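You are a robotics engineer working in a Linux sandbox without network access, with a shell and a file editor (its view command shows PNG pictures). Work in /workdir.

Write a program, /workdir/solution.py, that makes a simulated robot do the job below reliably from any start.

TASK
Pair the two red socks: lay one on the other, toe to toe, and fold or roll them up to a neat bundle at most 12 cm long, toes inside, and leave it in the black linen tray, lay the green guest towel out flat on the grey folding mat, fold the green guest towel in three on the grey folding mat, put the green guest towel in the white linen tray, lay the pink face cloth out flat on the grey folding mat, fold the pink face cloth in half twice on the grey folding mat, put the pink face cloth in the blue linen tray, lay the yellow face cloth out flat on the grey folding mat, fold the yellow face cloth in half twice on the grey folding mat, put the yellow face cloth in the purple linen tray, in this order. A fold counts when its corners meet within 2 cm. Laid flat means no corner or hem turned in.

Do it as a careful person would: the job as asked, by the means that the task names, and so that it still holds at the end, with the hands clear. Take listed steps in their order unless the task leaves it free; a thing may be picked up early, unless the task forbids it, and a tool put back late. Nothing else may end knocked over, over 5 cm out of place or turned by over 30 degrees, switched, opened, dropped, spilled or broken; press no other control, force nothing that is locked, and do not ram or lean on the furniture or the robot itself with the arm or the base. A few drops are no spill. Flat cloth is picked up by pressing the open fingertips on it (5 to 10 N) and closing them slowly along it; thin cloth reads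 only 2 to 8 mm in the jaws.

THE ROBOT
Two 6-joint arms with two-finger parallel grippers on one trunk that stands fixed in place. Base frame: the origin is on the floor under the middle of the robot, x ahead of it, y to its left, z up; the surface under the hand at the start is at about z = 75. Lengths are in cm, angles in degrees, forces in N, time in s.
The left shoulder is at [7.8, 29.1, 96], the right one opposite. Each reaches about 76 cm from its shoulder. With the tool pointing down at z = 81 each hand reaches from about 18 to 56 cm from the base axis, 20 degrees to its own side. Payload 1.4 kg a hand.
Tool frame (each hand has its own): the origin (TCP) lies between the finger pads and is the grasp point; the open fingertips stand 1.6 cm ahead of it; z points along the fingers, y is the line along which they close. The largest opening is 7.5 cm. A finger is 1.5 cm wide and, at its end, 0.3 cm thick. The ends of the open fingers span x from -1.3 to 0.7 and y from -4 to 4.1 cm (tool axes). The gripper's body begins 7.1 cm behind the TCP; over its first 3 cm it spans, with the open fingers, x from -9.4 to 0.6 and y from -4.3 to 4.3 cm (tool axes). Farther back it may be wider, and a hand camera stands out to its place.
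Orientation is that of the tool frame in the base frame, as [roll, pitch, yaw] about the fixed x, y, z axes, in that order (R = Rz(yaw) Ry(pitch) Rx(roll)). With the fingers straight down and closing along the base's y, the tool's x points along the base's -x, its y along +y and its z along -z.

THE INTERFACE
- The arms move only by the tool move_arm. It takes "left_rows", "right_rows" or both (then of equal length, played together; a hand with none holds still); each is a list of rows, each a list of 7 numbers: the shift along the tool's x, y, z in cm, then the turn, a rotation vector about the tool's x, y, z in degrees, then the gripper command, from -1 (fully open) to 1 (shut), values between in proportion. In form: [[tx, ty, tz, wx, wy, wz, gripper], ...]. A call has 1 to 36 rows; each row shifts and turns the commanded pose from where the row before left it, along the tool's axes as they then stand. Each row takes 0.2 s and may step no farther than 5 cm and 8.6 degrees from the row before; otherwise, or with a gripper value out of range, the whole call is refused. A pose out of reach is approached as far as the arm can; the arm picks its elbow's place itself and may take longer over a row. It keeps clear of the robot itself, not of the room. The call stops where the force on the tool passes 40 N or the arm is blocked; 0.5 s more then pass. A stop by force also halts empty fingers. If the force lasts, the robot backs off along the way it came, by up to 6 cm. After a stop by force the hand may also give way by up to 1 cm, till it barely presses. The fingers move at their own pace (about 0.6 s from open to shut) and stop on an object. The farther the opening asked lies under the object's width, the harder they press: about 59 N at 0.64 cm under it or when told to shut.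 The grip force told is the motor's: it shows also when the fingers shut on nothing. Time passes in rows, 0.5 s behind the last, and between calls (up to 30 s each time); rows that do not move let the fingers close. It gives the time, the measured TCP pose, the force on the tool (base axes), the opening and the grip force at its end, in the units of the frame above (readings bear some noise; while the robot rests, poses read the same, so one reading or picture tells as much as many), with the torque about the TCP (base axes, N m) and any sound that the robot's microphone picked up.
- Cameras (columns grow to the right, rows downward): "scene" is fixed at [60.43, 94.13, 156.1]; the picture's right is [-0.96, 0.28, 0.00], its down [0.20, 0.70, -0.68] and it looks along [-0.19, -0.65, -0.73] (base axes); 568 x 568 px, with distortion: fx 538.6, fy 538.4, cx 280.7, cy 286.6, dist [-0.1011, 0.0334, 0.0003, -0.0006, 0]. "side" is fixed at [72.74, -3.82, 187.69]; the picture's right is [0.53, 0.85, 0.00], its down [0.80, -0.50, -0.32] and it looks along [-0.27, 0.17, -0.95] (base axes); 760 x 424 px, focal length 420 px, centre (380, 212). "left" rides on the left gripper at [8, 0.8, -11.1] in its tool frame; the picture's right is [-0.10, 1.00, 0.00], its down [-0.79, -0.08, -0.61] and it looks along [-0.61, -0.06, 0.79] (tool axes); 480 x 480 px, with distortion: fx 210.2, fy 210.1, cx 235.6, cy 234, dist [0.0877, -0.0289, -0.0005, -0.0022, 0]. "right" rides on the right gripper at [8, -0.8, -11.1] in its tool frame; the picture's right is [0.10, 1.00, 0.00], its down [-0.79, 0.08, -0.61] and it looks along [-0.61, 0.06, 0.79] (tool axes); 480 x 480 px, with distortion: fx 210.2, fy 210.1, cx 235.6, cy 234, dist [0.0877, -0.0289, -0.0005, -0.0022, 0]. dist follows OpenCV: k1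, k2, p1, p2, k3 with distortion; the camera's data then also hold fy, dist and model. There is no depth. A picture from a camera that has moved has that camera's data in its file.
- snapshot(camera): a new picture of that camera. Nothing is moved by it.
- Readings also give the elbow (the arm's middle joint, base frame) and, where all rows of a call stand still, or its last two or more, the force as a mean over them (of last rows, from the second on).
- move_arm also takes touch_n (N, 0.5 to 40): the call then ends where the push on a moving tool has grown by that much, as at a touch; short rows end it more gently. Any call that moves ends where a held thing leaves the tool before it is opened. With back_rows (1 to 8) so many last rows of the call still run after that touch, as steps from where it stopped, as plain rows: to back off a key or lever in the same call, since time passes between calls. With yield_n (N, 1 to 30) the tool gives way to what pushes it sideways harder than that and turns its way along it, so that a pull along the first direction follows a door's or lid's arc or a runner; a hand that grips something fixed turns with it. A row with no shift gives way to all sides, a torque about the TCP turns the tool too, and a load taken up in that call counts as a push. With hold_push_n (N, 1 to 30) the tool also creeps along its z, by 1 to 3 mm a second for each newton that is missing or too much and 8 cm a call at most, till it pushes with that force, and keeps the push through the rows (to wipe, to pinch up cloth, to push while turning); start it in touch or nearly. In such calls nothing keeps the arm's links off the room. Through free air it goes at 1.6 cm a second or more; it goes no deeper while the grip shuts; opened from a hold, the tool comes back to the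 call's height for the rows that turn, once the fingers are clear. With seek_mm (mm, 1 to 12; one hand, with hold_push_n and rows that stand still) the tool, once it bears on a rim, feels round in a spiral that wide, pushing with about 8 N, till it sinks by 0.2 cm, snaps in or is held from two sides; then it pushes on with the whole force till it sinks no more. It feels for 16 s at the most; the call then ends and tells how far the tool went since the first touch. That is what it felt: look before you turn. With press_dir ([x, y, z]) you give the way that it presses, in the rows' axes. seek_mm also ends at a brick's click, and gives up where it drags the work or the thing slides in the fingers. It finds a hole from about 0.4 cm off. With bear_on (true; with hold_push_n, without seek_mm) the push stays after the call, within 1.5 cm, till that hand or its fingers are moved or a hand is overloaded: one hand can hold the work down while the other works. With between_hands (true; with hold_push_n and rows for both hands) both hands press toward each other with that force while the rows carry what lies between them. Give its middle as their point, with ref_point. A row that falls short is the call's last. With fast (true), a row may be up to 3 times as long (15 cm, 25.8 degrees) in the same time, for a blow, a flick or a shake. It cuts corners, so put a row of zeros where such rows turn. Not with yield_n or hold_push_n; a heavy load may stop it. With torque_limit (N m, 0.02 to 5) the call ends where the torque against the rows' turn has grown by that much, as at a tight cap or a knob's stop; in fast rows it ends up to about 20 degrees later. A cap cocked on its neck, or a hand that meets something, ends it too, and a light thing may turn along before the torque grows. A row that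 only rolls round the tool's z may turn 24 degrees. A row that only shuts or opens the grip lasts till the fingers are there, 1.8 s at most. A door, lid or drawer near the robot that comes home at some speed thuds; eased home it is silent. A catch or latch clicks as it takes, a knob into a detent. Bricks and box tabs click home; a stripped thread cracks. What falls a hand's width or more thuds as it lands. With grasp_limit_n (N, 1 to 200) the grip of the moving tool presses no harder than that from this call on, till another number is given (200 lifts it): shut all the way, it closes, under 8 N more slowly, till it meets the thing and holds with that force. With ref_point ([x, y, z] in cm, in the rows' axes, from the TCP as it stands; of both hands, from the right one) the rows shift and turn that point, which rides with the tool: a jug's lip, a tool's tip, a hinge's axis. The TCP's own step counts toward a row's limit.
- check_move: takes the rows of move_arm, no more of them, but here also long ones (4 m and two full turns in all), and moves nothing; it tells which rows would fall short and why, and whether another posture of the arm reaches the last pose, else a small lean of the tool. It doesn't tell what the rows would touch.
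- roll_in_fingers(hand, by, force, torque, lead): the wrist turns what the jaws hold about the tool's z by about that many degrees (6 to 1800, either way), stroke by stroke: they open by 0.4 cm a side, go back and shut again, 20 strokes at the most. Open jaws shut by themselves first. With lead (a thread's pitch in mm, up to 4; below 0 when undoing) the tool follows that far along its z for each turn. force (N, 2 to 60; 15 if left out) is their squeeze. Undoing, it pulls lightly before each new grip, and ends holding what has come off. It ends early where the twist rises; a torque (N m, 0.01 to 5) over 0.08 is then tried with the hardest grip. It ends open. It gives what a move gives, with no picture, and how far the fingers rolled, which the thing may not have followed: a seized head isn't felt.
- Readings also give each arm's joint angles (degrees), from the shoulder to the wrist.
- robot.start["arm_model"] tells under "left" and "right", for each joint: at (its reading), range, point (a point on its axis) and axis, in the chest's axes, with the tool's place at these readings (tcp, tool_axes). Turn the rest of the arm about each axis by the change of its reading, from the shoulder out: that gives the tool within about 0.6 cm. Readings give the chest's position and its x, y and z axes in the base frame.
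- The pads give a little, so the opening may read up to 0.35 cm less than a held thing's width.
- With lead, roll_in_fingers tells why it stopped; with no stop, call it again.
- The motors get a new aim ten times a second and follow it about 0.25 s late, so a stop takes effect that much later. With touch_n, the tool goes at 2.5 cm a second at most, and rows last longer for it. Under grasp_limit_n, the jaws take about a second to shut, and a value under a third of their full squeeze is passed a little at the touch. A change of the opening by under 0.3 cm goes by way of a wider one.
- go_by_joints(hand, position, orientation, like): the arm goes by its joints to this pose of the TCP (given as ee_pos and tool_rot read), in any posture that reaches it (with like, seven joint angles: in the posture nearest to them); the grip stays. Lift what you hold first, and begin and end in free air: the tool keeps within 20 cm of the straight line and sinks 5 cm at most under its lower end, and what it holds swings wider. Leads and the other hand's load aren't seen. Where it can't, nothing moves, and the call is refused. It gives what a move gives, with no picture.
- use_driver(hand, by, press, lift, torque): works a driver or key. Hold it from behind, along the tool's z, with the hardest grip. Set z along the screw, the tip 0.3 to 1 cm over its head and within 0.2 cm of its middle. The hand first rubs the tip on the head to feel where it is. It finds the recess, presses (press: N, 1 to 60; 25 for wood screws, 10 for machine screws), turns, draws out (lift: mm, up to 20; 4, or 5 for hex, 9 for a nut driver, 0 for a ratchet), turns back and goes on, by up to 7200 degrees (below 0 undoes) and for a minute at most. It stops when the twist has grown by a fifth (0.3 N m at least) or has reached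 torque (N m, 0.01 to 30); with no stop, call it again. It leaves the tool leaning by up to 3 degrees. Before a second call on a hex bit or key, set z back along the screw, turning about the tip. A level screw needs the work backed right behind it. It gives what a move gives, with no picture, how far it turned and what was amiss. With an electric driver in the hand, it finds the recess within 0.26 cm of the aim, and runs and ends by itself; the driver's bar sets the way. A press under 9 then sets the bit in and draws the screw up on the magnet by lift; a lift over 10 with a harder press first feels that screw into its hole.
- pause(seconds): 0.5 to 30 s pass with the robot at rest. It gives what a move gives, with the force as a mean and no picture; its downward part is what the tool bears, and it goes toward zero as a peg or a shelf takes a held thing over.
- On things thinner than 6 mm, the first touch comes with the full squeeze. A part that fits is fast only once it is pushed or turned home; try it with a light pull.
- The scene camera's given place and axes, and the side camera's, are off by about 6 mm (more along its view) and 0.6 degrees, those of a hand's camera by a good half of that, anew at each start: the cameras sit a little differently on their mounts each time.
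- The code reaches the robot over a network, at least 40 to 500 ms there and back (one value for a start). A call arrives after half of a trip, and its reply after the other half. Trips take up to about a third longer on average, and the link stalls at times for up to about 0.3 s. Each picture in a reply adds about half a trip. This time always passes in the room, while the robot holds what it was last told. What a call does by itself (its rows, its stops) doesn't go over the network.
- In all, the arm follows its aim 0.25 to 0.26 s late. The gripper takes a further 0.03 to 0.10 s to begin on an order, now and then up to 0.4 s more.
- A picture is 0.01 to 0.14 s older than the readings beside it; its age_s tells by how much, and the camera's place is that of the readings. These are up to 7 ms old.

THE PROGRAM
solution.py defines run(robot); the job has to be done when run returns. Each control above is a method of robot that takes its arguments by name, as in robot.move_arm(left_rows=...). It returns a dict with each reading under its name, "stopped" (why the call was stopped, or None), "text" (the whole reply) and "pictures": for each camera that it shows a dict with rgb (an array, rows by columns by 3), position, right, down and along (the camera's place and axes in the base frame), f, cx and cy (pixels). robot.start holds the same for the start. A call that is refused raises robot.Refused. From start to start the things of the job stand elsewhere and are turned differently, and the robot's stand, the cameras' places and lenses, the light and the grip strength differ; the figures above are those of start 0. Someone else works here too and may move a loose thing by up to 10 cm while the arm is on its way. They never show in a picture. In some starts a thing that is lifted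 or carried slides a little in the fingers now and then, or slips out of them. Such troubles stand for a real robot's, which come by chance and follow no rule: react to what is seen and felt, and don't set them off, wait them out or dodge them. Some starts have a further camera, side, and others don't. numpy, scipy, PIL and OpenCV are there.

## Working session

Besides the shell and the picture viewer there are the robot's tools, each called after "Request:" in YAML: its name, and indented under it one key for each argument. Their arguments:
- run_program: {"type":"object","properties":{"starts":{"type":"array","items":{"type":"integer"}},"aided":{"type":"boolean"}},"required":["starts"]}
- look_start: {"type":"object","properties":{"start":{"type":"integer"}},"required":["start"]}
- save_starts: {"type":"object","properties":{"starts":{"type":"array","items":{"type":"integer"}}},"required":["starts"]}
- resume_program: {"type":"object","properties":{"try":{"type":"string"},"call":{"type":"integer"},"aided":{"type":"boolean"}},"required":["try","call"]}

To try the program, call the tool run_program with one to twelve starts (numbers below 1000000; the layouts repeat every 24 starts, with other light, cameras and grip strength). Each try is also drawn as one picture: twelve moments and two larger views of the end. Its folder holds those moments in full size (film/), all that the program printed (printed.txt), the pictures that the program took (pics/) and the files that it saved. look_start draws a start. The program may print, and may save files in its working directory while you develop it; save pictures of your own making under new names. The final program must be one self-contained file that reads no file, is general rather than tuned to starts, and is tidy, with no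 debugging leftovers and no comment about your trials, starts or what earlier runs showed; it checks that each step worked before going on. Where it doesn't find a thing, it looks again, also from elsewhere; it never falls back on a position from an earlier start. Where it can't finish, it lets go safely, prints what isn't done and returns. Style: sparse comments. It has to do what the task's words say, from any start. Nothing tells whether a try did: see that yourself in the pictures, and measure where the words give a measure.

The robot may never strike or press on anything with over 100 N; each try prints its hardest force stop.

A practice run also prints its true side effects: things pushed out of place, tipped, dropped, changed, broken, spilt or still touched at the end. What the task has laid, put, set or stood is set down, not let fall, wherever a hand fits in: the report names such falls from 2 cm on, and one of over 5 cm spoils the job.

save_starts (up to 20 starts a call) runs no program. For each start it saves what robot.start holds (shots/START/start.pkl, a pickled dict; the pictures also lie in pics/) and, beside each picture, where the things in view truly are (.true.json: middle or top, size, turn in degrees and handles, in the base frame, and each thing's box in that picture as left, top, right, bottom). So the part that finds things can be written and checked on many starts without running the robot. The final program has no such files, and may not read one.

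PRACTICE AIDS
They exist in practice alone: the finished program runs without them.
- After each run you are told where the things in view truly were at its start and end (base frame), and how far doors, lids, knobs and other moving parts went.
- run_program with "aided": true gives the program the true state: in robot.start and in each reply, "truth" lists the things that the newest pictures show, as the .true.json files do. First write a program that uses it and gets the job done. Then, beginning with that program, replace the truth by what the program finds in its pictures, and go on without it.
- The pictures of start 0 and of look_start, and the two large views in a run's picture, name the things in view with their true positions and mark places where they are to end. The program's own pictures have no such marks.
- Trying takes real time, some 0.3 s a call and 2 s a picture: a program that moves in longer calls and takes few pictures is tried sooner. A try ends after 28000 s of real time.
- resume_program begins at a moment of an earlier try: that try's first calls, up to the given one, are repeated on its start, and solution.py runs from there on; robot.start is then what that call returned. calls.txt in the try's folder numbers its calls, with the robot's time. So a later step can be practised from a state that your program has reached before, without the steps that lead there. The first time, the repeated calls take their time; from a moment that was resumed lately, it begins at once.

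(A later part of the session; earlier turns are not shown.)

```bash
cd /workdir; cat src/d_rig.py src/g_cloth.py
```

```text
# ---------------------------------------------------------------- motion

CRUISE_Z = 85.0
BLOCKED = 10.0  # plans that cost this much can't be carried out

# tilts (about x and y) and spins (about z) by which a carrying hand may depart from the axes wished for
OFFSETS = np.array(sorted(((x, y, spin) for x in range(-72, 73, 8) for y in range(-72, 73, 8) if math.hypot(x, y) < 73
                           for spin in (0, 15, -15, 30, -30, 50, -50, 75, -75)), key=norm), float)
OFFSET_TURNS = (Rotation.from_rotvec(OFFSETS * [1, 1, 0], degrees=True)
                * Rotation.from_rotvec(OFFSETS * [0, 0, 1], degrees=True)).as_matrix()


def between(a, b, t):
    return a[0] + t * (b[0] - a[0]), a[1] @ rot(t * rotvec(a[1].T @ b[1]))


def other(hand):
    return HANDS[1 - HANDS.index(hand)]


def jaws(opening):
    return 1 - 2 * min(opening, 7.5) / 7.5


def tip_pose(tip, R):
    return tip - TIP * R[..., 2], R


def parked(hand):
    yaw = 55 * SIDE[hand]
    return at(arm_base(hand) + 22 * toward(yaw), 97), tool_frame(yaw)


class Rig:
    """Moves the hands and takes pictures, all in true poses."""

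    def __init__(self, robot):
        self.robot, self.now, self.world = robot, robot.start, World()
        self.command = {h: self.reading(h) for h in HANDS}
        self.grip = {h: jaws(self.gap(h)) for h in HANDS}

    def reading(self, hand):
        R = Rotation.from_euler("xyz", self.now[hand + "_tool_rot"], degrees=True).as_matrix()
        return np.array(self.now[hand + "_ee_pos"], float), R

    def pose(self, hand):
        return self.world.true_pose(hand, self.reading(hand))

    def tip(self, hand):
        p, R = self.pose(hand)
        return p + TIP * R[:, 2]

    def aim(self, hand):
        return self.world.true_pose(hand, self.command[hand])

    def gap(self, hand):
        return self.now[hand + "_finger_gap"]

    def force(self, hand):
        return np.array(self.now.get(hand + "_mean force", self.now[hand + "_contact_force"]), float)

    def mask_arms(self, view):
        for h in HANDS:
            p, R = self.reading(h)
            if h == view.name:
                view.free[310:, 60:440] = 0
                for s in (-1, 1):
                    y = self.gap(h) / 2
                    finger = [(1.3, y - 0.5, 1.9), (1.3, y + 0.9, 1.9), (1.0, y + 2.9, -5.5), (1.0, y - 0.5, -7),
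                              (-5, y - 0.6, -7), (-1.5, y - 0.6, 1.6)]
                    uv = view.project(p + (np.array(finger) * [1, s, 1]) @ R.T)
                    cv2.fillConvexPoly(view.free, cv2.convexHull(uv[uv[:, 0] > -1e3].astype(np.int32)), 0.0)
                continue
            pts = forward(h, inverse(h, *self.pose(h)))[2]
            for uv, depth, r in zip(view.project(pts), (pts - view.pos) @ view.R[:, 2], OUTER_RADII + 0.7):
                if depth > r and uv[0] > -1e3:
                    cv2.circle(view.free, (int(uv[0]), int(uv[1])), int(view.K[0, 0] * r / depth) + 2, 0.0, -1)
        return view

    def view_of(self, name, pic, **options):
        view = self.mask_arms(View(name, pic))
        return self.world.place(view, self.reading(name) if name in HANDS else None, **options)

    def look(self, name, **options):
        return self.view_of(name, self.robot.snapshot(camera=name)["pictures"][name], **options)

    # planning

    def room(self, hand, p, R):
        """For many poses: the room left to joint limits, robot and table, and the arm's balls."""
        q = self.world.read_joints(hand, p, R)
        pts = forward(hand, q)[2]
        slack = np.minimum(q - LIMITS[:, 0], LIMITS[:, 1] - q).min(1)
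        height = (p[:, 2:] + R[:, 2] @ HAND_BALLS[:, :3].T - HAND_BALLS[:, 5]).min(1)
        return np.min([slack / 4, body_gap(hand, pts) - 0.5, height], 0), pts

    def choose(self, wishes, rise=0.0):
        """wishes: hand -> (fingertip, axes to choose from, their costs). Returns the cost and each hand's choice."""
        ranked = []
        for h, (tip, Rs, cost) in wishes.items():
            room, pts = self.room(h, *tip_pose(tip, Rs))
            if rise:
                room = np.minimum(room, self.room(h, *tip_pose(tip + rise * UP, Rs))[0])
            cost = cost + (room < 0) * (BLOCKED - 5 * room) + 0.3 * np.clip(1.5 - room, 0, 1.5)
            order = np.argsort(cost)[:120]
            ranked.append((order, cost[order], pts[order]))
        if len(ranked) == 1:
            return ranked[0][1][0], {h: ranked[0][0][0] for h in wishes}
        (ia, ca, a), (ib, cb, b) = ranked
        if arm_gaps(a[:1], b[:1]) > 3.5:
            return ca[0] + cb[0], dict(zip(wishes, (ia[0], ib[0])))
        gap = arm_gaps(a, b)
        total = ca[:, None] + cb + 0.6 * np.maximum(3.5 - gap, 0) + (gap < 1.2) * BLOCKED
        i, j = np.unravel_index(total.argmin(), total.shape)
        return total[i, j], dict(zip(wishes, (ia[i], ib[j])))

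    def route(self, paths):
        """paths: hand -> list of (fingertip, axes wished for). Returns the worst cost and poses within reach."""
        poses, last, worst = {h: [] for h in paths}, {}, 0.0
        for stops in zip(*paths.values()):
            for count in (60, len(OFFSETS)):
                offsets, wishes = OFFSETS[:count], {}
                for h, (tip, R) in zip(paths, stops):
                    cost = ((offsets / [40, 40, 45]) ** 2 + ((offsets - last.get(h, offsets)) / 40) ** 2).sum(1)
                    wishes[h] = (tip, OFFSET_TURNS[:count] @ R, cost)
                cost, chosen = self.choose(wishes)
                if cost < 0.5:
                    break
            worst = max(worst, cost)
            for h, i in chosen.items():
                last[h] = 0.7 * OFFSETS[i]
                poses[h].append(tip_pose(wishes[h][0], wishes[h][1][i]))
        return worst, poses

    def swing(self, starts, goals):
        """Poses along the joints' straight way, kept high in between, and the least room on it."""
        t, poses, pts, room = np.linspace(0, 1, 13)[:, None], {}, [], 9.0
        for h in HANDS:
            a, b = starts[h], goals.get(h, starts[h])
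            q = (1 - t) * inverse(h, *a) + t * inverse(h, *b)
            q[1:-1] = np.clip(q[1:-1], *LIMITS.T)
            p, R, _ = forward(h, q)
            ramps = [end[0][2] + 1.5 * np.linalg.norm(p[:, :2] - end[0][:2], axis=1) for end in (a, b)]
            p[:, 2] = np.maximum(p[:, 2], np.minimum(np.minimum(*ramps), CRUISE_Z + TIP))
            left, balls = self.room(h, p, R)
            pts.append(balls)
            if h in goals:
                poses[h], room = list(zip(p, R))[1:], min(room, left[1:-1].min() - min(left[0], left[-1], 0) + 0.4)
        gap = np.diag(arm_gaps(*pts))
        return poses, min(room, gap[1:-1].min() - min(gap[0], gap[-1], 4.0) + 0.5)

    # moving

    def play(self, tracks, onward=0, **options):
        """tracks: hand -> list of (position, axes, grip), one a row. Returns why it ended early, or None.
        Up to `onward` times it goes on past a row that falls short or the loss of what a hand held."""
        count, first = max(len(t) for t in tracks.values()), 0
        while first < count:
            rows = {}
            for h, track in tracks.items():
                p, R = self.command[h]
                rows[h + "_rows"] = []
                for i in range(first, min(first + 36, count)):
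                    *pose, g = track[min(i, len(track) - 1)]
                    p2, R2, _ = forward(h, self.world.read_joints(h, *pose))
                    shift, turn = R.T @ (p2 - p), rotvec(R.T @ R2)
                    share = 1 / max(1.0, norm(shift) / 4.95, norm(turn) / 8.5)
                    shift, turn = shift * share * (norm(shift) > 0.02), turn * share * (norm(turn) > 0.05)
                    rows[h + "_rows"].append([float(v) for v in (*shift, *turn, g)])
                    p, R = p + R @ shift, R @ rot(turn)
                self.command[h], self.grip[h] = (p, R), g
            self.now = self.robot.move_arm(**rows, **options)
            why = self.now["stopped"] or next((s for s in self.now["text"].split("\n") if "out of reach" in s), None)
            if not why:
                first += 36
                continue
            for h in tracks:
                self.command[h] = self.reading(h)
            row = re.search(r"row (\d+)", why)
            if not (onward and row and ("out of reach" in why or "left the tool" in why)):
                return why
            first, onward = first + max(1, int(row.group(1))), onward - 1
        return None

    def go(self, poses, step, grip=None, ease=False, **options):
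        """Straight through each hand's list of poses, at `step` cm a row at most; the hands pass theirs together."""
        ways = {h: [self.aim(h)] + p for h, p in poses.items()}
        legs = np.max([[max(norm(b[0] - a[0]) / step, norm(rotvec(a[1].T @ b[1])) / 7.8,
                            np.abs(wrap(inverse(h, *b) - inverse(h, *a)))[:3].max() / 8, 1e-3)
                        for a, b in zip(way, way[1:])] for h, way in ways.items()], 0)
        clock = np.r_[0, np.cumsum(legs)]
        marks = np.linspace(0, clock[-1], math.ceil(clock[-1]) + 1)[1:]
        if ease:
            marks = np.r_[marks[:-1], clock[-1] - marks[0] * vec(0.35, 0, 0)]
        stops = np.interp(marks, clock, np.arange(len(clock)) * (1 - 1e-9))
        return self.play({h: [(*between(way[int(s)], way[int(s) + 1], s % 1), self.grip[h] if grip is None else grip)
                              for s in stops] for h, way in ways.items()}, **options)

    def carry(self, paths, step=3.5, **options):
        """paths: hand -> list of (fingertip, axes wished for)."""
        why = self.go(self.route(paths)[1], step, onward=4, **options)
        if why and "as much as was asked" not in why:
            raise Upset(why)

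    def travel(self, goals):
        """Takes empty hands to their goals; a hand without one stands aside."""
        here, aside = {h: self.aim(h) for h in HANDS}, {h: parked(h) for h in HANDS}
        goals = {**aside, **goals}
        plans = [[goals]] + [[{h: goals[h]}, goals] for h in HANDS] + [[{h: aside[h]}, goals] for h in HANDS]
        best = (-1e9, None)
        for plan in plans + [[aside, goals]] + [[{h: aside[h]}, aside, {h: goals[h]}, goals] for h in HANDS]:
            state, legs = dict(here), []
            for leg in plan:
                leg = {h: g for h, g in leg.items() if norm(g[0] - state[h][0]) + norm(g[1] - state[h][1]) > 0.05
                       and not (g is aside[h] and norm(g[0] - state[h][0]) < 3)}
                if leg:
                    legs.append(self.swing(state, leg))
                    state.update(leg)
            room = min((leg[1] for leg in legs), default=0.0)
            if room > best[0]:
                best = (room, legs)
            if room >= 0:
                break
        for poses, _ in best[1]:
            why = self.go(poses, 4.4, OPEN, ease=True, onward=3)
            if why:
                return why
        return None
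# ---------------------------------------------------------------- laying out

CORNER_BITE = 3.0  # from a corner's tip to the inner finger


class Linen:
    def __init__(self, colour, kind, size, tray):
        self.colour, self.name, self.size, self.tray = colour, f"{colour} {kind}", size, tray
        self.diagonal = math.hypot(*size)


class Spreader(Hands):
    """Opens crumpled cloth and lays it flat on the mat."""

    def corner_spot(self, corner, give, **more):
        bite = CORNER_BITE + 0.8 * self.misses(corner.point)
        return Spot(corner.point - bite * toward(corner.out), corner.out, give, bite + 0.6, **more)

    def pair_spots(self, left, right):
        """Spots for two corners, with the turn that brings each to point outward when the cloth is laid."""
        spots, turn = {}, wrap(self.world.x[2] + 90 - heading(left.point - right.point))
        for h, c in zip(HANDS, (left, right)):
            out = wrap(SIDE[h] * (c.out + turn) - 90) + 90
            twist = SIDE[h] * ((125 if out > 60 else -55) - out)
            spots[h] = self.corner_spot(c, 40, ends=self.on_mat(0, 12 * SIDE[h]), turn=turn + twist)
        return spots

    def any_hold(self, outline, bound_for=None):
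        """Grips for one hand wherever the piece can be reached."""
        inner = outline.cells[::max(1, len(outline.cells) // 40)]
        spots = [Spot(p, heading(p - outline.centre), 90, 4.5, 2, 0.0) for p in inner[outline.distance(inner) > 1.0]]
        hands = [h for h in HANDS if bound_for is None or norm(bound_for - arm_base(h)) < 62] or HANDS
        plans = [(*self.plan_pinch({h: s}), s.point) for s in spots for h in hands]
        cost, grips, _ = min(plans, key=lambda p: p[0] + 3 * self.misses(p[2]) - norm(p[2] - outline.centre) / 10,
                             default=(BLOCKED, None, None))
        if cost >= BLOCKED:
            raise Failed(f"can't reach the {outline.patch.colour} cloth")
        return grips

    def next_hold(self, linen, outline, expected, spent, pairs):
        """The grips, for one hand or two, that promise to open the cloth most; `spent` places were just held together."""
        (long, short), options = linen.size, []
        rated = [(c, c.chance(expected) * 0.5 ** self.misses(c.point)) for c in outline.corners()]
        self.robot.oracle(linen, rated, expected)  #DEV
        for i, (a, chance) in enumerate(rated):
            worth = 0.12 * chance + 0.001 * norm(a.point - outline.centre) * 0.5 ** self.misses(a.point)
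            options += [(worth, {h: self.corner_spot(a, 60)}) for h in HANDS]
            for b, its_chance in rated[:i * pairs]:
                d = norm(a.point - b.point)
                on_edge = outline.distance(np.linspace(a.point, b.point, 12)).max() < 2.5
                worth = 0.3 if d > long + 1.5 else 1.0 if d > long - 4 and on_edge else 0.45 if d > short + 1.5 else 0.35
                if long > short + 5 and d < short + 1.5:
                    worth = 0.05 if on_edge and d > short - 4 else 0.2
                if all(any(norm(c.point - p) < 4 for p in spent) for c in (a, b)):
                    worth *= 0.3
                if d > 12:
                    options += [(worth * chance * its_chance, self.pair_spots(*pair)) for pair in ((a, b), (b, a))]
        best = (0.003, None)
        for worth, spots in sorted(options, key=lambda o: -o[0]):
            if worth <= best[0]:
                break
            cost, grips = self.plan_pinch(spots)
            if len(spots) == 2:
                cost += (wrap(heading(spots["left"].point - spots["right"].point) - 90) / 70) ** 2
            if cost < BLOCKED:
                best = max(best, (worth / (1 + 0.08 * cost + (cost / 5) ** 4), grips), key=lambda o: o[0])
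        return best[1] or self.any_hold(outline)

    def drape(self, grips, length, lanes=(0, -3, 3), ways=range(0, 360, 15)):
        """Lets cloth hang from one hand and lays it on the mat, trailing. Returns where its two ends should be."""
        (hand, grip), = grips.items()
        best = (1e9,)
        for way, share, x, y in itertools.product(ways, (1.0, 0.85, 0.7), lanes, (-8, -4, 0, 4, 8)):
            half = toward(way) * share * (length - 2) / 2
            ends = self.on_mat(x, y) + np.array([-half, half])
            own = np.linalg.norm(ends - arm_base(hand), axis=1)
            both = np.linalg.norm(ends[np.argsort(-ends[:, 1])] - [arm_base(h) for h in HANDS], axis=1)
            beyond = np.r_[self.overhang(ends) + 1, own - 55, 24 - own, both - 52, 23 - ends[:, 0], 2 * (5 - self.tray_room(ends))]
            cost = (np.maximum(beyond, 0).sum() + 14 * (1 - share) + 3 * toward(way)[0] ** 2 + abs(x - lanes[0]) / 3
                    + norm(ends[0] - grip.tip[:2]) / 40)
            best = min(best, (cost, way, ends), key=lambda o: o[0])
        _, way, (tail, head) = best
        facing = heading(head - arm_base(hand)) + wrap(way + 90 - heading(head - arm_base(hand)), 180)
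        top = at(tail - 2 * toward(way), MAT_Z + length - 1)
        up = spaced([grip.tip, grip.tip + 5 * UP, at(grip.tip + 0.2 * (top - grip.tip), MAT_Z + 18), top])
        down = spaced([top, at(head - 2 * toward(way), MAT_Z + 2.5), at(head, MAT_Z + 1.2)])
        twist = wrap(facing - heading(head - arm_base(hand))) - wrap(grip.yaw - heading(grip.tip[:2] - arm_base(hand)))
        frames = [tool_frame(heading(p[:2] - arm_base(hand)) + wrap(grip.yaw - heading(grip.tip[:2] - arm_base(hand))) + t * twist)
                  for p, t in zip(up, np.linspace(0, 1, len(up)))]
        self.carry({hand: list(zip(up + down, frames + [tool_frame(facing)] * len(down)))}, 4.5)
        self.let_go(grips)
        return [head + 2 * toward(way), tail]

    def berth(self, span, depth):
        """Where on the mat to set down the middle between two hands that hold the near edge."""
        room = max(0.0, (MAT_SIZE[1] - span) / 2 - 3.7)
        x, y = (5.3 if span > 30 else 4.0) - depth / 2, np.clip(-self.world.x[1], -room, room)
        while y > -room - 1.7 and self.tray_room(self.on_mat(x, y + span / 2)) < 5.3:
            y -= 0.25
        return at(self.on_mat(x, y), MAT_Z + 0.9)

    def abreast(self, grips, middles, spans, shares=1):
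        """Paths for two hands, by the points between them, their distance and the share of the turn made."""
        angle = heading(grips["left"].tip - grips["right"].tip)
        turn, (spans, shares) = wrap(self.world.x[2] + 90 - angle), (np.broadcast_to(a, len(middles)) for a in (spans, shares))
        return {h: [(m + at(toward(angle + t * turn), 0) * s * SIDE[h] / 2, grips[h].turned(t))
                    for m, s, t in zip(middles, spans, shares)] for h in HANDS}

    def hoist(self, grips, top, span):
        """Lifts cloth with both hands till it hangs across the robot's front."""
        start = (grips["left"].tip + grips["right"].tip) / 2
        up = spaced([start, start + 4 * UP, at(start + 0.3 * (top - start), MAT_Z + 16), top], 6)
        self.carry(self.abreast(grips, up, span, np.linspace(0, 1, len(up))), 4.0)

    def spread(self, grips, width, depth):
        """Lifts cloth by two corners, draws it taut and lays it down trailing. Returns where those corners lie."""
        span, behind = norm(grips["left"].tip - grips["right"].tip) - 1.0, at(toward(self.world.x[2]), 0)
        top = self.berth(max(span, width - 4), depth) + behind * (depth + 0.5) + UP * (depth - 0.5)
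        self.hoist(grips, top, span)
        if self.holding(HANDS):
            self.carry(self.abreast(grips, [top] * 3, np.linspace(span, math.hypot(width, depth) - 2, 4)[1:]), 1.0, touch_n=5.0)
            span = norm(self.tip("left") - self.tip("right")) - 0.8
        self.robot.say("taut", span, self.gap("left"), self.gap("right"))  #DEV
        span = min(span, MAT_SIZE[1] - 6.5)
        end = self.berth(max(span, width - 4), depth)
        self.carry(self.abreast(grips, [top] + spaced([top, end + 3 * behind + 1.5 * UP, end], 6), span))
        held = [self.tip(h)[:2] + toward(self.world.x[2] + 125 * SIDE[h]) * 2 for h in HANDS if self.holding([h])]
        self.let_go(HANDS, 2.4, {h: toward(self.world.x[2] + 145 * SIDE[h]) * self.robot.vary("comb", 0.0, 2.6) for h in HANDS})
        return held

    def clear_mat(self):
        """Moves aside other linen that has strayed onto the mat. False if there is none."""
        for patch in self.other_cloth:
            for piece in patch.outlines(30):
                if (self.overhang(piece.cells) < -1).sum() * patch.cell ** 2 > 12:
                    piece = self.survey(patch.colour, piece.pts)[0]
                    place = min((self.on_mat(*p) for p in ((0, -34), (27, -20), (27, 6))), key=lambda p: norm(p - piece.centre))
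                    grips = self.any_hold(piece, place)
                    self.robot.say("clear", patch.colour, piece.centre, place)  #DEV
                    if self.pinch(piece, grips):
                        (h, grip), = grips.items()
                        way = spaced([grip.tip, grip.tip + 24 * UP, at(place, MAT_Z + 24), at(place, MAT_Z + 5)])
                        self.carry({h: [(p, grip.turned(0)) for p in way]})
                        self.let_go(grips)
                    return True
        return False

    def lies_flat(self, linen, outline, slack):
        quad = outline.quad()
        self.robot.note("flat", linen, outline)  #DEV
        return (outline.misfit(quad) < 0.98 + slack and off_square(quad, linen.size) < 1.5 + 2 * slack
                and self.overhang(quad).max() < 1.5)

    def lay_out(self, linen, afresh):
        """Brings the linen flat onto the mat, `afresh` even if it seems to lie so, and returns its outline."""
        expected, spent, two_handed, around = [], [], 0, self.world.mat(shrink=3) if afresh else None
        for turn in range(30):
            outline = self.survey(linen.colour, around)[0]
            around = outline.pts
            if turn % 4 < 2 and self.overhang(outline.centre) < 0 and self.clear_mat():
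                continue
            if not afresh and self.lies_flat(linen, outline, np.interp(turn, (6, 24), (0, 0.5))):
                return outline
            self.robot.fresh()  #DEV
            grips = self.next_hold(linen, outline, expected, spent, two_handed < 4 + 4 * (outline.area > 0.88 * np.prod(linen.size)))
            self.robot.say("hold", *[x for h, g in grips.items() for x in (h, g.spot.point, g.out, g.spot.turn)])  #DEV
            if self.pinch(outline, grips):
                two_handed, afresh, around = (two_handed + 1) * (len(grips) == 2), False, self.world.mat(shrink=3)
                expected = self.spread(grips, *linen.size) if two_handed else self.drape(grips, linen.diagonal)
                spent = expected if two_handed else []
        raise Failed(f"the {linen.name} won't lie flat")
```

```bash
cd /workdir; cat src/e_see.py src/dev.py
```

```text
# ---------------------------------------------------------------- shapes

CLOTH_Z = 75.7
STEP = 0.25  # spacing of an outline's points


def cross(a, b):
    return a[..., 0] * b[..., 1] - a[..., 1] * b[..., 0]


def line_through(pts):
    mid = pts.mean(0)
    along = np.linalg.svd(pts - mid, full_matrices=False)[2][0]
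    return mid, along * (1 if along @ (pts[-1] - pts[0]) >= 0 else -1)


def meeting(a, b):
    return a[0] + a[1] * cross(b[0] - a[0], b[1]) / (cross(a[1], b[1]) + 1e-9)


def likeness(ch, colour):
    """1 at the colour, -1 at any other; cloth says nothing about the mat or tray under it."""
    own = TINT_TABLE[TINT_NAMES.index("grey" if colour in GREYS else colour)]
    ways = [own - t for t in TINT_TABLE if (t != own).any()]
    like = np.clip(np.min([1 + (ch[..., :2] - own) @ w * (2 / (w @ w)) for w in ways], 0), -1, 1)
    if colour in GREYS:
        like = np.minimum(like, np.interp(ch[..., 2], *GREYS[colour]))
    if colour in CLOTH_COLOURS:
        return like
    return like * ~np.isin(nearest_tint(ch)[0], [TINT_NAMES.index(name) for name in CLOTH_COLOURS])


class Patch:
    """A square of the table from above: over 0 where it has the colour, under 0 where not, 0 where unseen."""

    def __init__(self, views, colour, centre, half, z=CLOTH_Z, cell=0.2):
        self.origin, self.cell, self.views, self.colour, self.z = centre - half, cell, views, colour, z
        grid = raised(self.origin + cell * np.indices((round(2 * half / cell) + 1,) * 2).transpose(1, 2, 0), z)
        total, shade, weight = np.zeros((3,) + grid.shape[:2])
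        for view in views:
            uv = view.project(grid)
            ch = sample(view.ch, uv)
            w = (sample(view.free, uv) > 0.99) * (view.K[0, 0] * (view.pos[2] - z) / ((grid - view.pos) ** 2).sum(-1)) ** 6
            total, shade, weight = total + w * likeness(ch, colour), shade + w * ch[..., 2], weight + w
        self.seen = weight > 0
        self.value, self.shade = ((a / np.maximum(weight, 1e-12)).astype(np.float32) for a in (total, shade))

    def at(self, pts, layer=None):
        return sample(self.value if layer is None else layer, ((pts - self.origin) / self.cell)[..., ::-1])

    def outlines(self, least=12.0):
        """The pieces of that colour, largest first."""
        disc = cv2.getStructuringElement(cv2.MORPH_ELLIPSE, (3, 3))
        mask = cv2.morphologyEx((cv2.GaussianBlur(self.value, (0, 0), 0.6) > 0.02).astype(np.uint8), cv2.MORPH_OPEN, disc)
        labels, count = ndimage.label(mask)
        sizes = np.bincount(labels.ravel())[1:] * self.cell ** 2
        return [Outline(self, ndimage.binary_fill_holes(labels == k + 1)) for k in np.argsort(-sizes) if sizes[k] > least]

    def fit_rectangle(self, size, yaws, middle=0.15):
        """Score up to 1, centre and yaw of the rectangle whose border parts the colour best from the rest."""
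        n, best = math.ceil((math.hypot(*size) / 2 + 2) / self.cell), (-2.0,)
        grid = self.cell * (np.indices((2 * n + 1,) * 2).transpose(1, 2, 0) - n)
        for yaw in yaws:
            out = (np.abs(grid @ rot([0, 0, yaw])[:2, :2]) - np.divide(size, 2)).max(-1)
            kernel = np.interp(out, (-2.5, -1.5, -0.2, 0.2, 1.2, 2.0), (middle, 1, 1, -1, -1, 0)).astype(np.float32)
            score = cv2.filter2D(self.value, -1, kernel / np.abs(kernel).sum(), borderType=cv2.BORDER_CONSTANT)
            place = self.origin + self.cell * np.array(np.unravel_index(score.argmax(), score.shape))
            best = max(best, (float(score.max()), place, yaw), key=lambda b: b[0])
        return best

    def shift_to(self, close, point, radius=4.5, reach=3.0):
        """How far what lies around `point` has moved in a closer look, and how much is then left unexplained."""
        around = np.mgrid[-radius:radius + 0.1:0.3, -radius:radius + 0.1:0.3].reshape(2, -1).T
        around = around[np.linalg.norm(around, axis=1) < radius] + point
        shifts = np.mgrid[-reach:reach + 0.01:0.15, -reach:reach + 0.01:0.15].reshape(2, -1).T
        now, before = np.clip(2 * close.at(around), -1, 1), np.clip(2 * self.at(around - shifts[:, None]), -1, 1)
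        off = (np.abs(now) * (now - before) ** 2).sum(1) / (4 * np.abs(now).sum() + 1e-6)
        k = (off + 0.006 * (shifts ** 2).sum(1)).argmin()
        return shifts[k], off[k]


class Corner:
    """A point where an outline turns sharply outward."""

    def __init__(self, outline, i):
        P = np.roll(outline.pts, -i, 0)
        lines = [line_through(side) for side in (P[-3:-13:-1], P[3:13])]
        apex = meeting(*lines)
        self.point = P[0] + (apex - P[0]) * min(1.0, 0.3 / (norm(apex - P[0]) + 1e-6))
        self.out = heading(lines[1][1]) + (heading(lines[0][1]) - heading(lines[1][1])) % 360 / 2 + 180
        self.angle = (heading(P[-6] - P[0]) - heading(P[6] - P[0])) % 360
        self.run = min(STEP * int(np.argmax(np.r_[np.abs(cross(way[3:60] - mid, along)) > 0.5, True]))
                       for way, (mid, along) in zip((P[::-1], P), lines))
        near = outline.cells[np.linalg.norm(outline.cells - self.point, axis=1) < 3.5]
        near = near[outline.distance(near) > 0.4]
        self.ripple = float(outline.patch.at(near, outline.patch.shade).std()) if len(near) > 6 else 0.3

    def chance(self, expected):
        """Of being one of the cloth's own corners: those are sharp, smooth, straight-sided and where they were left."""
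        off = min((norm(self.point - p) for p in expected), default=99.0)
        odds = (3.06 * math.exp(-(off / 3) ** 2) - 1.75 * np.clip(self.angle - 92, 0, 70) / 20
                - 0.87 * math.log(self.ripple + 0.02) + 1.06 * math.log(self.run + 1) - 1.7)
        return 1 / (1 + math.exp(-odds))


class Outline:
    """The border of a piece, counter-clockwise."""

    def __init__(self, patch, mask):
        self.patch, self.cells = patch, patch.origin + patch.cell * np.argwhere(mask)
        self.area, self.centre = len(self.cells) * patch.cell ** 2, self.cells.mean(0)
        hidden = np.pad(~patch.seen, 1, constant_values=True)
        self.hidden = patch.origin + patch.cell * np.argwhere(mask & ndimage.binary_dilation(hidden, iterations=2)[1:-1, 1:-1])
        ring = max(cv2.findContours(mask.astype(np.uint8), cv2.RETR_EXTERNAL, cv2.CHAIN_APPROX_NONE)[0], key=len)
        ring = ndimage.gaussian_filter1d(patch.origin + patch.cell * ring[:, 0, ::-1], 1.0, axis=0, mode="wrap")
        ring = ring[::1 if cross(ring, np.roll(ring, -1, 0)).sum() > 0 else -1]
        ring = np.r_[ring, ring[:1]]
        run = np.r_[0, np.cumsum(np.linalg.norm(np.diff(ring, axis=0), axis=1))]
        marks = np.linspace(0, run[-1], max(48, round(run[-1] / STEP)), endpoint=False)
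        self.pts = np.stack([np.interp(marks, run, ring[:, k]) for k in range(2)], 1)

    def corners(self):
        P, turn = self.pts, 0
        for k in (4, 9):
            a, b = P - np.roll(P, k, 0), np.roll(P, -k, 0) - P
            turn = turn + np.degrees(np.arctan2(cross(a, b), (a * b).sum(1))) / 2
        peaks = np.flatnonzero((turn == ndimage.maximum_filter1d(turn, 13, mode="wrap")) & (turn > 30))
        return [Corner(self, i) for i in peaks]

    def distance(self, pts):
        return np.linalg.norm(np.asarray(pts)[..., None, :] - self.pts, axis=-1).min(-1)

    def length(self):
        return max(cv2.minAreaRect(self.pts.astype(np.float32))[1])

    def quad(self):
        """The four straight sides that fit best, as corners counter-clockwise."""
        (x, y), size, yaw = cv2.minAreaRect(self.pts.astype(np.float32))
        corners = rectangle(vec(x, y), yaw, size)
        for reach in (2.0, 0.7):
            lines = []
            for a, b in zip(corners, np.roll(corners, -1, 0)):
                along, rel = unit(b - a), self.pts - a
                t = rel @ along / (norm(b - a) + 1e-6)
                near = (t > 0.08) & (t < 0.92) & (np.abs(cross(along, rel)) < reach)
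                line = line_through(self.pts[near][np.argsort(t[near])]) if near.sum() > 0.4 * norm(b - a) / STEP > 2 else None
                lines.append(line or (a, along))
            corners = np.array([meeting(lines[k - 1], lines[k]) for k in range(4)])
        return corners

    def misfit(self, corners):
        """How far the outline strays from a polygon."""
        return float(self.distance(np.linspace(corners, np.roll(corners, -1, 0), 25, endpoint=False)).max())


def sides(corners):
    return np.linalg.norm(np.roll(corners, -1, 0) - corners, axis=1)


def outward(corners):
    """The outward normal of each side."""
    return (np.roll(corners, -1, 0) - corners)[:, ::-1] * [1, -1] / sides(corners)[:, None]


def side_facing(corners, way):
    return int((outward(corners) @ way).argmax())


def off_square(corners, size):
    """How far a quad's sides and diagonals are from those of a rectangle of that size."""
    lengths = min(np.abs(np.roll(sides(corners), k) - np.tile(size, 2)).max() for k in (0, 1))
    return max(lengths, abs(norm(corners[0] - corners[2]) - norm(corners[1] - corners[3])) / 2)


class Sock:
    """A flat sock: the middles of toe, bend and cuff, and the ways that foot and leg point."""

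    def __init__(self, outline):
        self.outline, P, cells = outline, outline.pts, outline.cells
        span = np.linalg.norm(P[:, None] - P, axis=-1)
        i, j = np.unravel_index(span.argmax(), span.shape)
        chord, mid = unit(P[j] - P[i]), (P[i] + P[j]) / 2

        def beyond(point, way):
            t = (cells - point) @ way
            return cells[t > min(2.8, np.quantile(t, 0.8))]

        limbs = [beyond(mid, s * chord) for s in (1, -1)]
        for _ in range(2):
            lines = [line_through(limb) for limb in limbs]
            lines = [(m, way * np.sign(way @ (m - mid))) for m, way in lines]
            self.bend = meeting(*lines) if abs(cross(lines[0][1], lines[1][1])) > 0.25 else outline.centre
            limbs = [beyond(self.bend, way) for _, way in lines]
        ends = []
        for limb, (m, way) in zip(limbs, lines):
            t = (limb - m) @ way
            last = limb[t > t.max() - 3].mean(0)
            ends.append(((t > t.max() - 1.3).sum(), last + way * (t.max() - (last - m) @ way), way))
        (_, self.toe, self.foot), (_, self.cuff, self.leg) = sorted(ends, key=lambda e: e[0])
        self.length = norm(self.toe - self.bend) + norm(self.cuff - self.bend)


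class Tray:
    def __init__(self, colour, size):
        self.colour, self.size, self.centre, self.yaw = colour, size, None, 0.0

    def locate(self, views, centre, half):
        """Score, centre and yaw; only the tray's footprint has its colour at the heights of both rim and table."""
        rim, foot = (Patch(views, self.colour, centre, half, z, 0.5 if half > 40 else 0.25) for z in (RIM_Z, TABLE_Z + 0.3))
        rim.value = np.minimum(rim.value, foot.value)
        rim.value[:max(0, round((PLATE[0] - rim.origin[0]) / rim.cell))] = 0
        yaw = rim.fit_rectangle(self.size, range(-90, 90, 6) if self.size[0] != self.size[1] else range(-45, 45, 6))[2]
        return rim.fit_rectangle(self.size, yaw + np.arange(-4, 5.0))

    def update(self, views, least=0.3):
        """Looks for the tray around its last place; False if it isn't seen there."""
        score, *place = self.locate(views, self.centre, max(self.size) / 2 + 13)
        if score > least:
            self.centre, self.yaw = place
        return score > least

    def corners(self, grow=0.0):
        return rectangle(self.centre, self.yaw, np.add(self.size, 2 * grow))

    def beyond(self, pts):
        """How far points lie outside the rim; below 0 inside."""
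        return (np.abs((pts - self.centre) @ rot([0, 0, self.yaw])[:2, :2]) - np.divide(self.size, 2)).max(-1)
import os, pickle, time, json, traceback
class TimeUp(BaseException): pass
TRAYNAME={'black':'linen sock','white':'linen towel','blue':'linen pink','purple':'linen yellow'}
def plain(v):
    if isinstance(v,np.ndarray): return np.round(v,2).tolist()
    if isinstance(v,(np.floating,float)): return round(float(v),3)
    if isinstance(v,(np.integer,np.bool_)): return v.item()
    if isinstance(v,dict): return {k:plain(x) for k,x in v.items()}
    if isinstance(v,(list,tuple)): return [plain(x) for x in v]
    return v
def fold_error(stage,C,quad):
    """oracle: how far corners that should meet are apart"""
    C=C[:,:2]; D=np.linalg.norm(C[:,None]-C,axis=-1)
    if stage=='half': return min(max(D[0,1],D[2,3]),max(D[1,2],D[0,3]))
    if stage=='quarter': return D.max()
    if stage=='third': return np.linalg.norm(quad[:,None]-C,axis=-1).min(1).max()
    pairs=[(0,1),(2,3)] if D[0,1]+D[2,3]<D[1,2]+D[0,3] and abs(D[0,1]-25)<4 else [(1,2),(3,0)]
    d=np.sort(np.linalg.norm(C[:,None]-quad,axis=-1).min(1)); return max(d[1],abs(d[2]-13),abs(d[3]-13))
class Tap:
    """dev only: records every call"""
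    def __init__(self, robot, cap=1e9):
        self.r=robot; self.start=robot.start; self.Refused=robot.Refused; self.t0=time.time(); self.time=robot.start.get('time_s',0); self.cap=cap
        self.f=open('log.pkl','wb'); self.out=open('say.txt','w'); self.n=0; self.P={}; self.V={}; self.plan={}
        self.no=int(os.getcwd().split('start')[-1].split('_')[0]); self.T={}; self.take(robot.start); self.k=0; self.rng=np.random.default_rng(self.no+int(self.t0)%1000*1000)
        self.use_oracle=False
    def take(self,r):
        k=0
        for t in r.get('truth',[]):
            n=t['name']
            if n=='red sock': n+=str(k); k+=1
            self.T[n]=t
    def __getattr__(self, name):
        def call(**kw):
            if time.time()-self.t0>self.cap: raise TimeUp()
            r=getattr(self.r,name)(**kw); self.n+=1
            self.take(r)
            if 'time_s' in r: self.time=r['time_s']
            pickle.dump((name,kw,{k:v for k,v in r.items() if k!='pictures'},time.time()-self.t0),self.f); self.f.flush()
            if name=='move_arm':
                w=[l for l in r['text'].split('\n') if not l.startswith(('time_s','left_','right_','chest','left joints allow','right joints allow','stops so far')) and 'changed by as much' not in l]
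                if w: self.say('   !',' | '.join(w).replace(', approached as far as the arm can','')[:200])
            return r
        return call
    def say(self,*a):
        f=lambda x:np.round(x,2 if np.size(x)==1 else 1).tolist() if isinstance(x,(np.ndarray,float,np.floating)) else x
        print('[#%d %.0f/%.0f]'%(self.n,self.time,time.time()-self.t0),*[str(f(x)).replace(', ',',') for x in a],file=self.out,flush=True)
    def off(self):
        return at(self.rig.world.x[:2]-np.array(self.T['grey folding mat']['top'][:2]),0)
    def true(self,name,key='own_corners'):
        return np.array(self.T[name][key])+self.off() if name in self.T and 'grey folding mat' in self.T else None
    def tray_error(self,tray):
        t=self.true(TRAYNAME[tray.colour],'top')
        return None if t is None else tray.centre-t[:2]
    def keep(self,tag,views,found=(),**more):
        self.k+=1; os.makedirs('v',exist_ok=True)
        vs=[]
        for view in views:
            d={k:v for k,v in view.__dict__.items() if k not in('ch','free')}; d['free']=np.packbits(view.free>0.5); d['cast']=self.rig.world.cast.get(view.name); vs.append(d)
        pickle.dump(dict(views=vs,mat=self.rig.world.x[:3].copy(),T=dict(self.T),n=self.n,pts=[o.pts for o in found],z=found[0].patch.z if found else 75.7,**more),open('v/%03d_%s.pkl'%(self.k,tag),'wb'))
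    def extra_look(self,hands,cam=None):
        if self.P.get('extra'):
            for h in ([cam] if cam else hands): self.keep('extra',[self.rig.look(h,own=False)])
    def vary(self,name,*options,names=None):
        if name in self.P: return self.P[name]
        if name not in self.V:
            i=self.rng.integers(len(options)); self.V[name]=(i,names[i] if names else options[i])
        return options[self.V[name][0]]
    def fresh(self,*names):
        self.V={k:v for k,v in self.V.items() if names and k not in names}
    def result(self,**kw):
        kw.update(k=self.k,no=self.no,n=self.n,t=self.time,V={k:v[1] for k,v in self.V.items()})
        print(json.dumps(plain(kw)),file=open('res.jsonl','a'))
    def oracle(self,linen,rated,known):
        C=self.true(linen.name)
        if C is None: return self.say('   cand',[round(p,2) for c,p in rated if p>0.15])
        pickle.dump((self.k,linen.colour,known),open('known.pkl','ab'))
        d=[np.linalg.norm(C[:,:2]-c.point,axis=1).min() for c,_ in rated]
        self.say('   cand',[(round(p,2),round(float(x),1)) for (c,p),x in zip(rated,d) if p>0.15 or x<2])
    def pinched(self,grips):
        f=self.rig; self.say('shut',*[x for h in grips for x in (f.tip(h),f.force(h),f.gap(h),f.now[h+'_gripper_force'])])
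        for h,g in grips.items():
            self.result(what='pinch',hand=h,gap=f.gap(h),tip=g.tip,point=g.spot.point,out=g.out,opening=g.spot.opening,dip=g.spot.dip,layers=g.spot.layers,force=f.force(h),height=g.spot.height,over=g.spot.over,lean=math.degrees(math.acos(min(1,-g.axes[2,2]))))
    def planned(self,stage,linen,outline,cost,grips,way):
        self.say('PLAN',stage,cost,list(grips or ()),way,{k:v[1] for k,v in self.V.items()})
        self.plan=dict(q0=outline.quad(),C0=self.true(linen.name),way=way,cost=cost,k0=self.k,grips={h:(g.spot.point,g.spot.ends,g.out) for h,g in (grips or {}).items()})
    def note(self,stage,linen,outline,verdict=None,**more):
        q=outline.quad(); C=self.true(linen.name); err=None; t=self.T.get(linen.name,{})
        if C is not None and stage not in('flat','again'):
            err=fold_error({'stowed':'third' if linen.colour=='green' else 'quarter'}.get(stage,stage.split('_')[-1]),C,q)
        self.say('NOTE',stage,verdict,sides(q),'misfit',outline.misfit(q),'off',off_square(q,more.get('size',linen.size)),'err',err,t.get('lies_open'),t.get('top_z'),C)
        tray=self.rig.trays[linen.tray]
        self.result(what=stage,name=linen.name,C=C,quad=q,misfit=outline.misfit(q),err=err,verdict=verdict,open=t.get('lies_open'),top=t.get('top_z'),
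                    tray=(tray.centre,tray.yaw),F=self.true(linen.name,'corners'),**(self.plan if stage!='flat' else {}),**more)
        if self.use_oracle and err is not None: return err<self.use_oracle or stage=='stowed'
        return verdict
    def landed(self,linen,end,far,turn):
        self.result(what='landed',C=self.true(linen.name),end=end,far=far,turn=turn)
    def socks(self,stage,outline):
        T=None
        if 'red sock1' in self.T: T=np.array([np.r_[self.true('red sock%d'%k),[self.true('red sock%d'%k,'neck')]] for k in (0,1)])
        self.say('SOCKS',stage,outline.area,outline.length(),None if T is None else np.linalg.norm(T[0]-T[1],axis=1))
        self.result(what='sock'+stage,T=T,area=outline.area,length=outline.length(),centre=outline.centre,F=[self.true('red sock%d'%k,'corners') for k in (0,1)] if T is not None else None)
```

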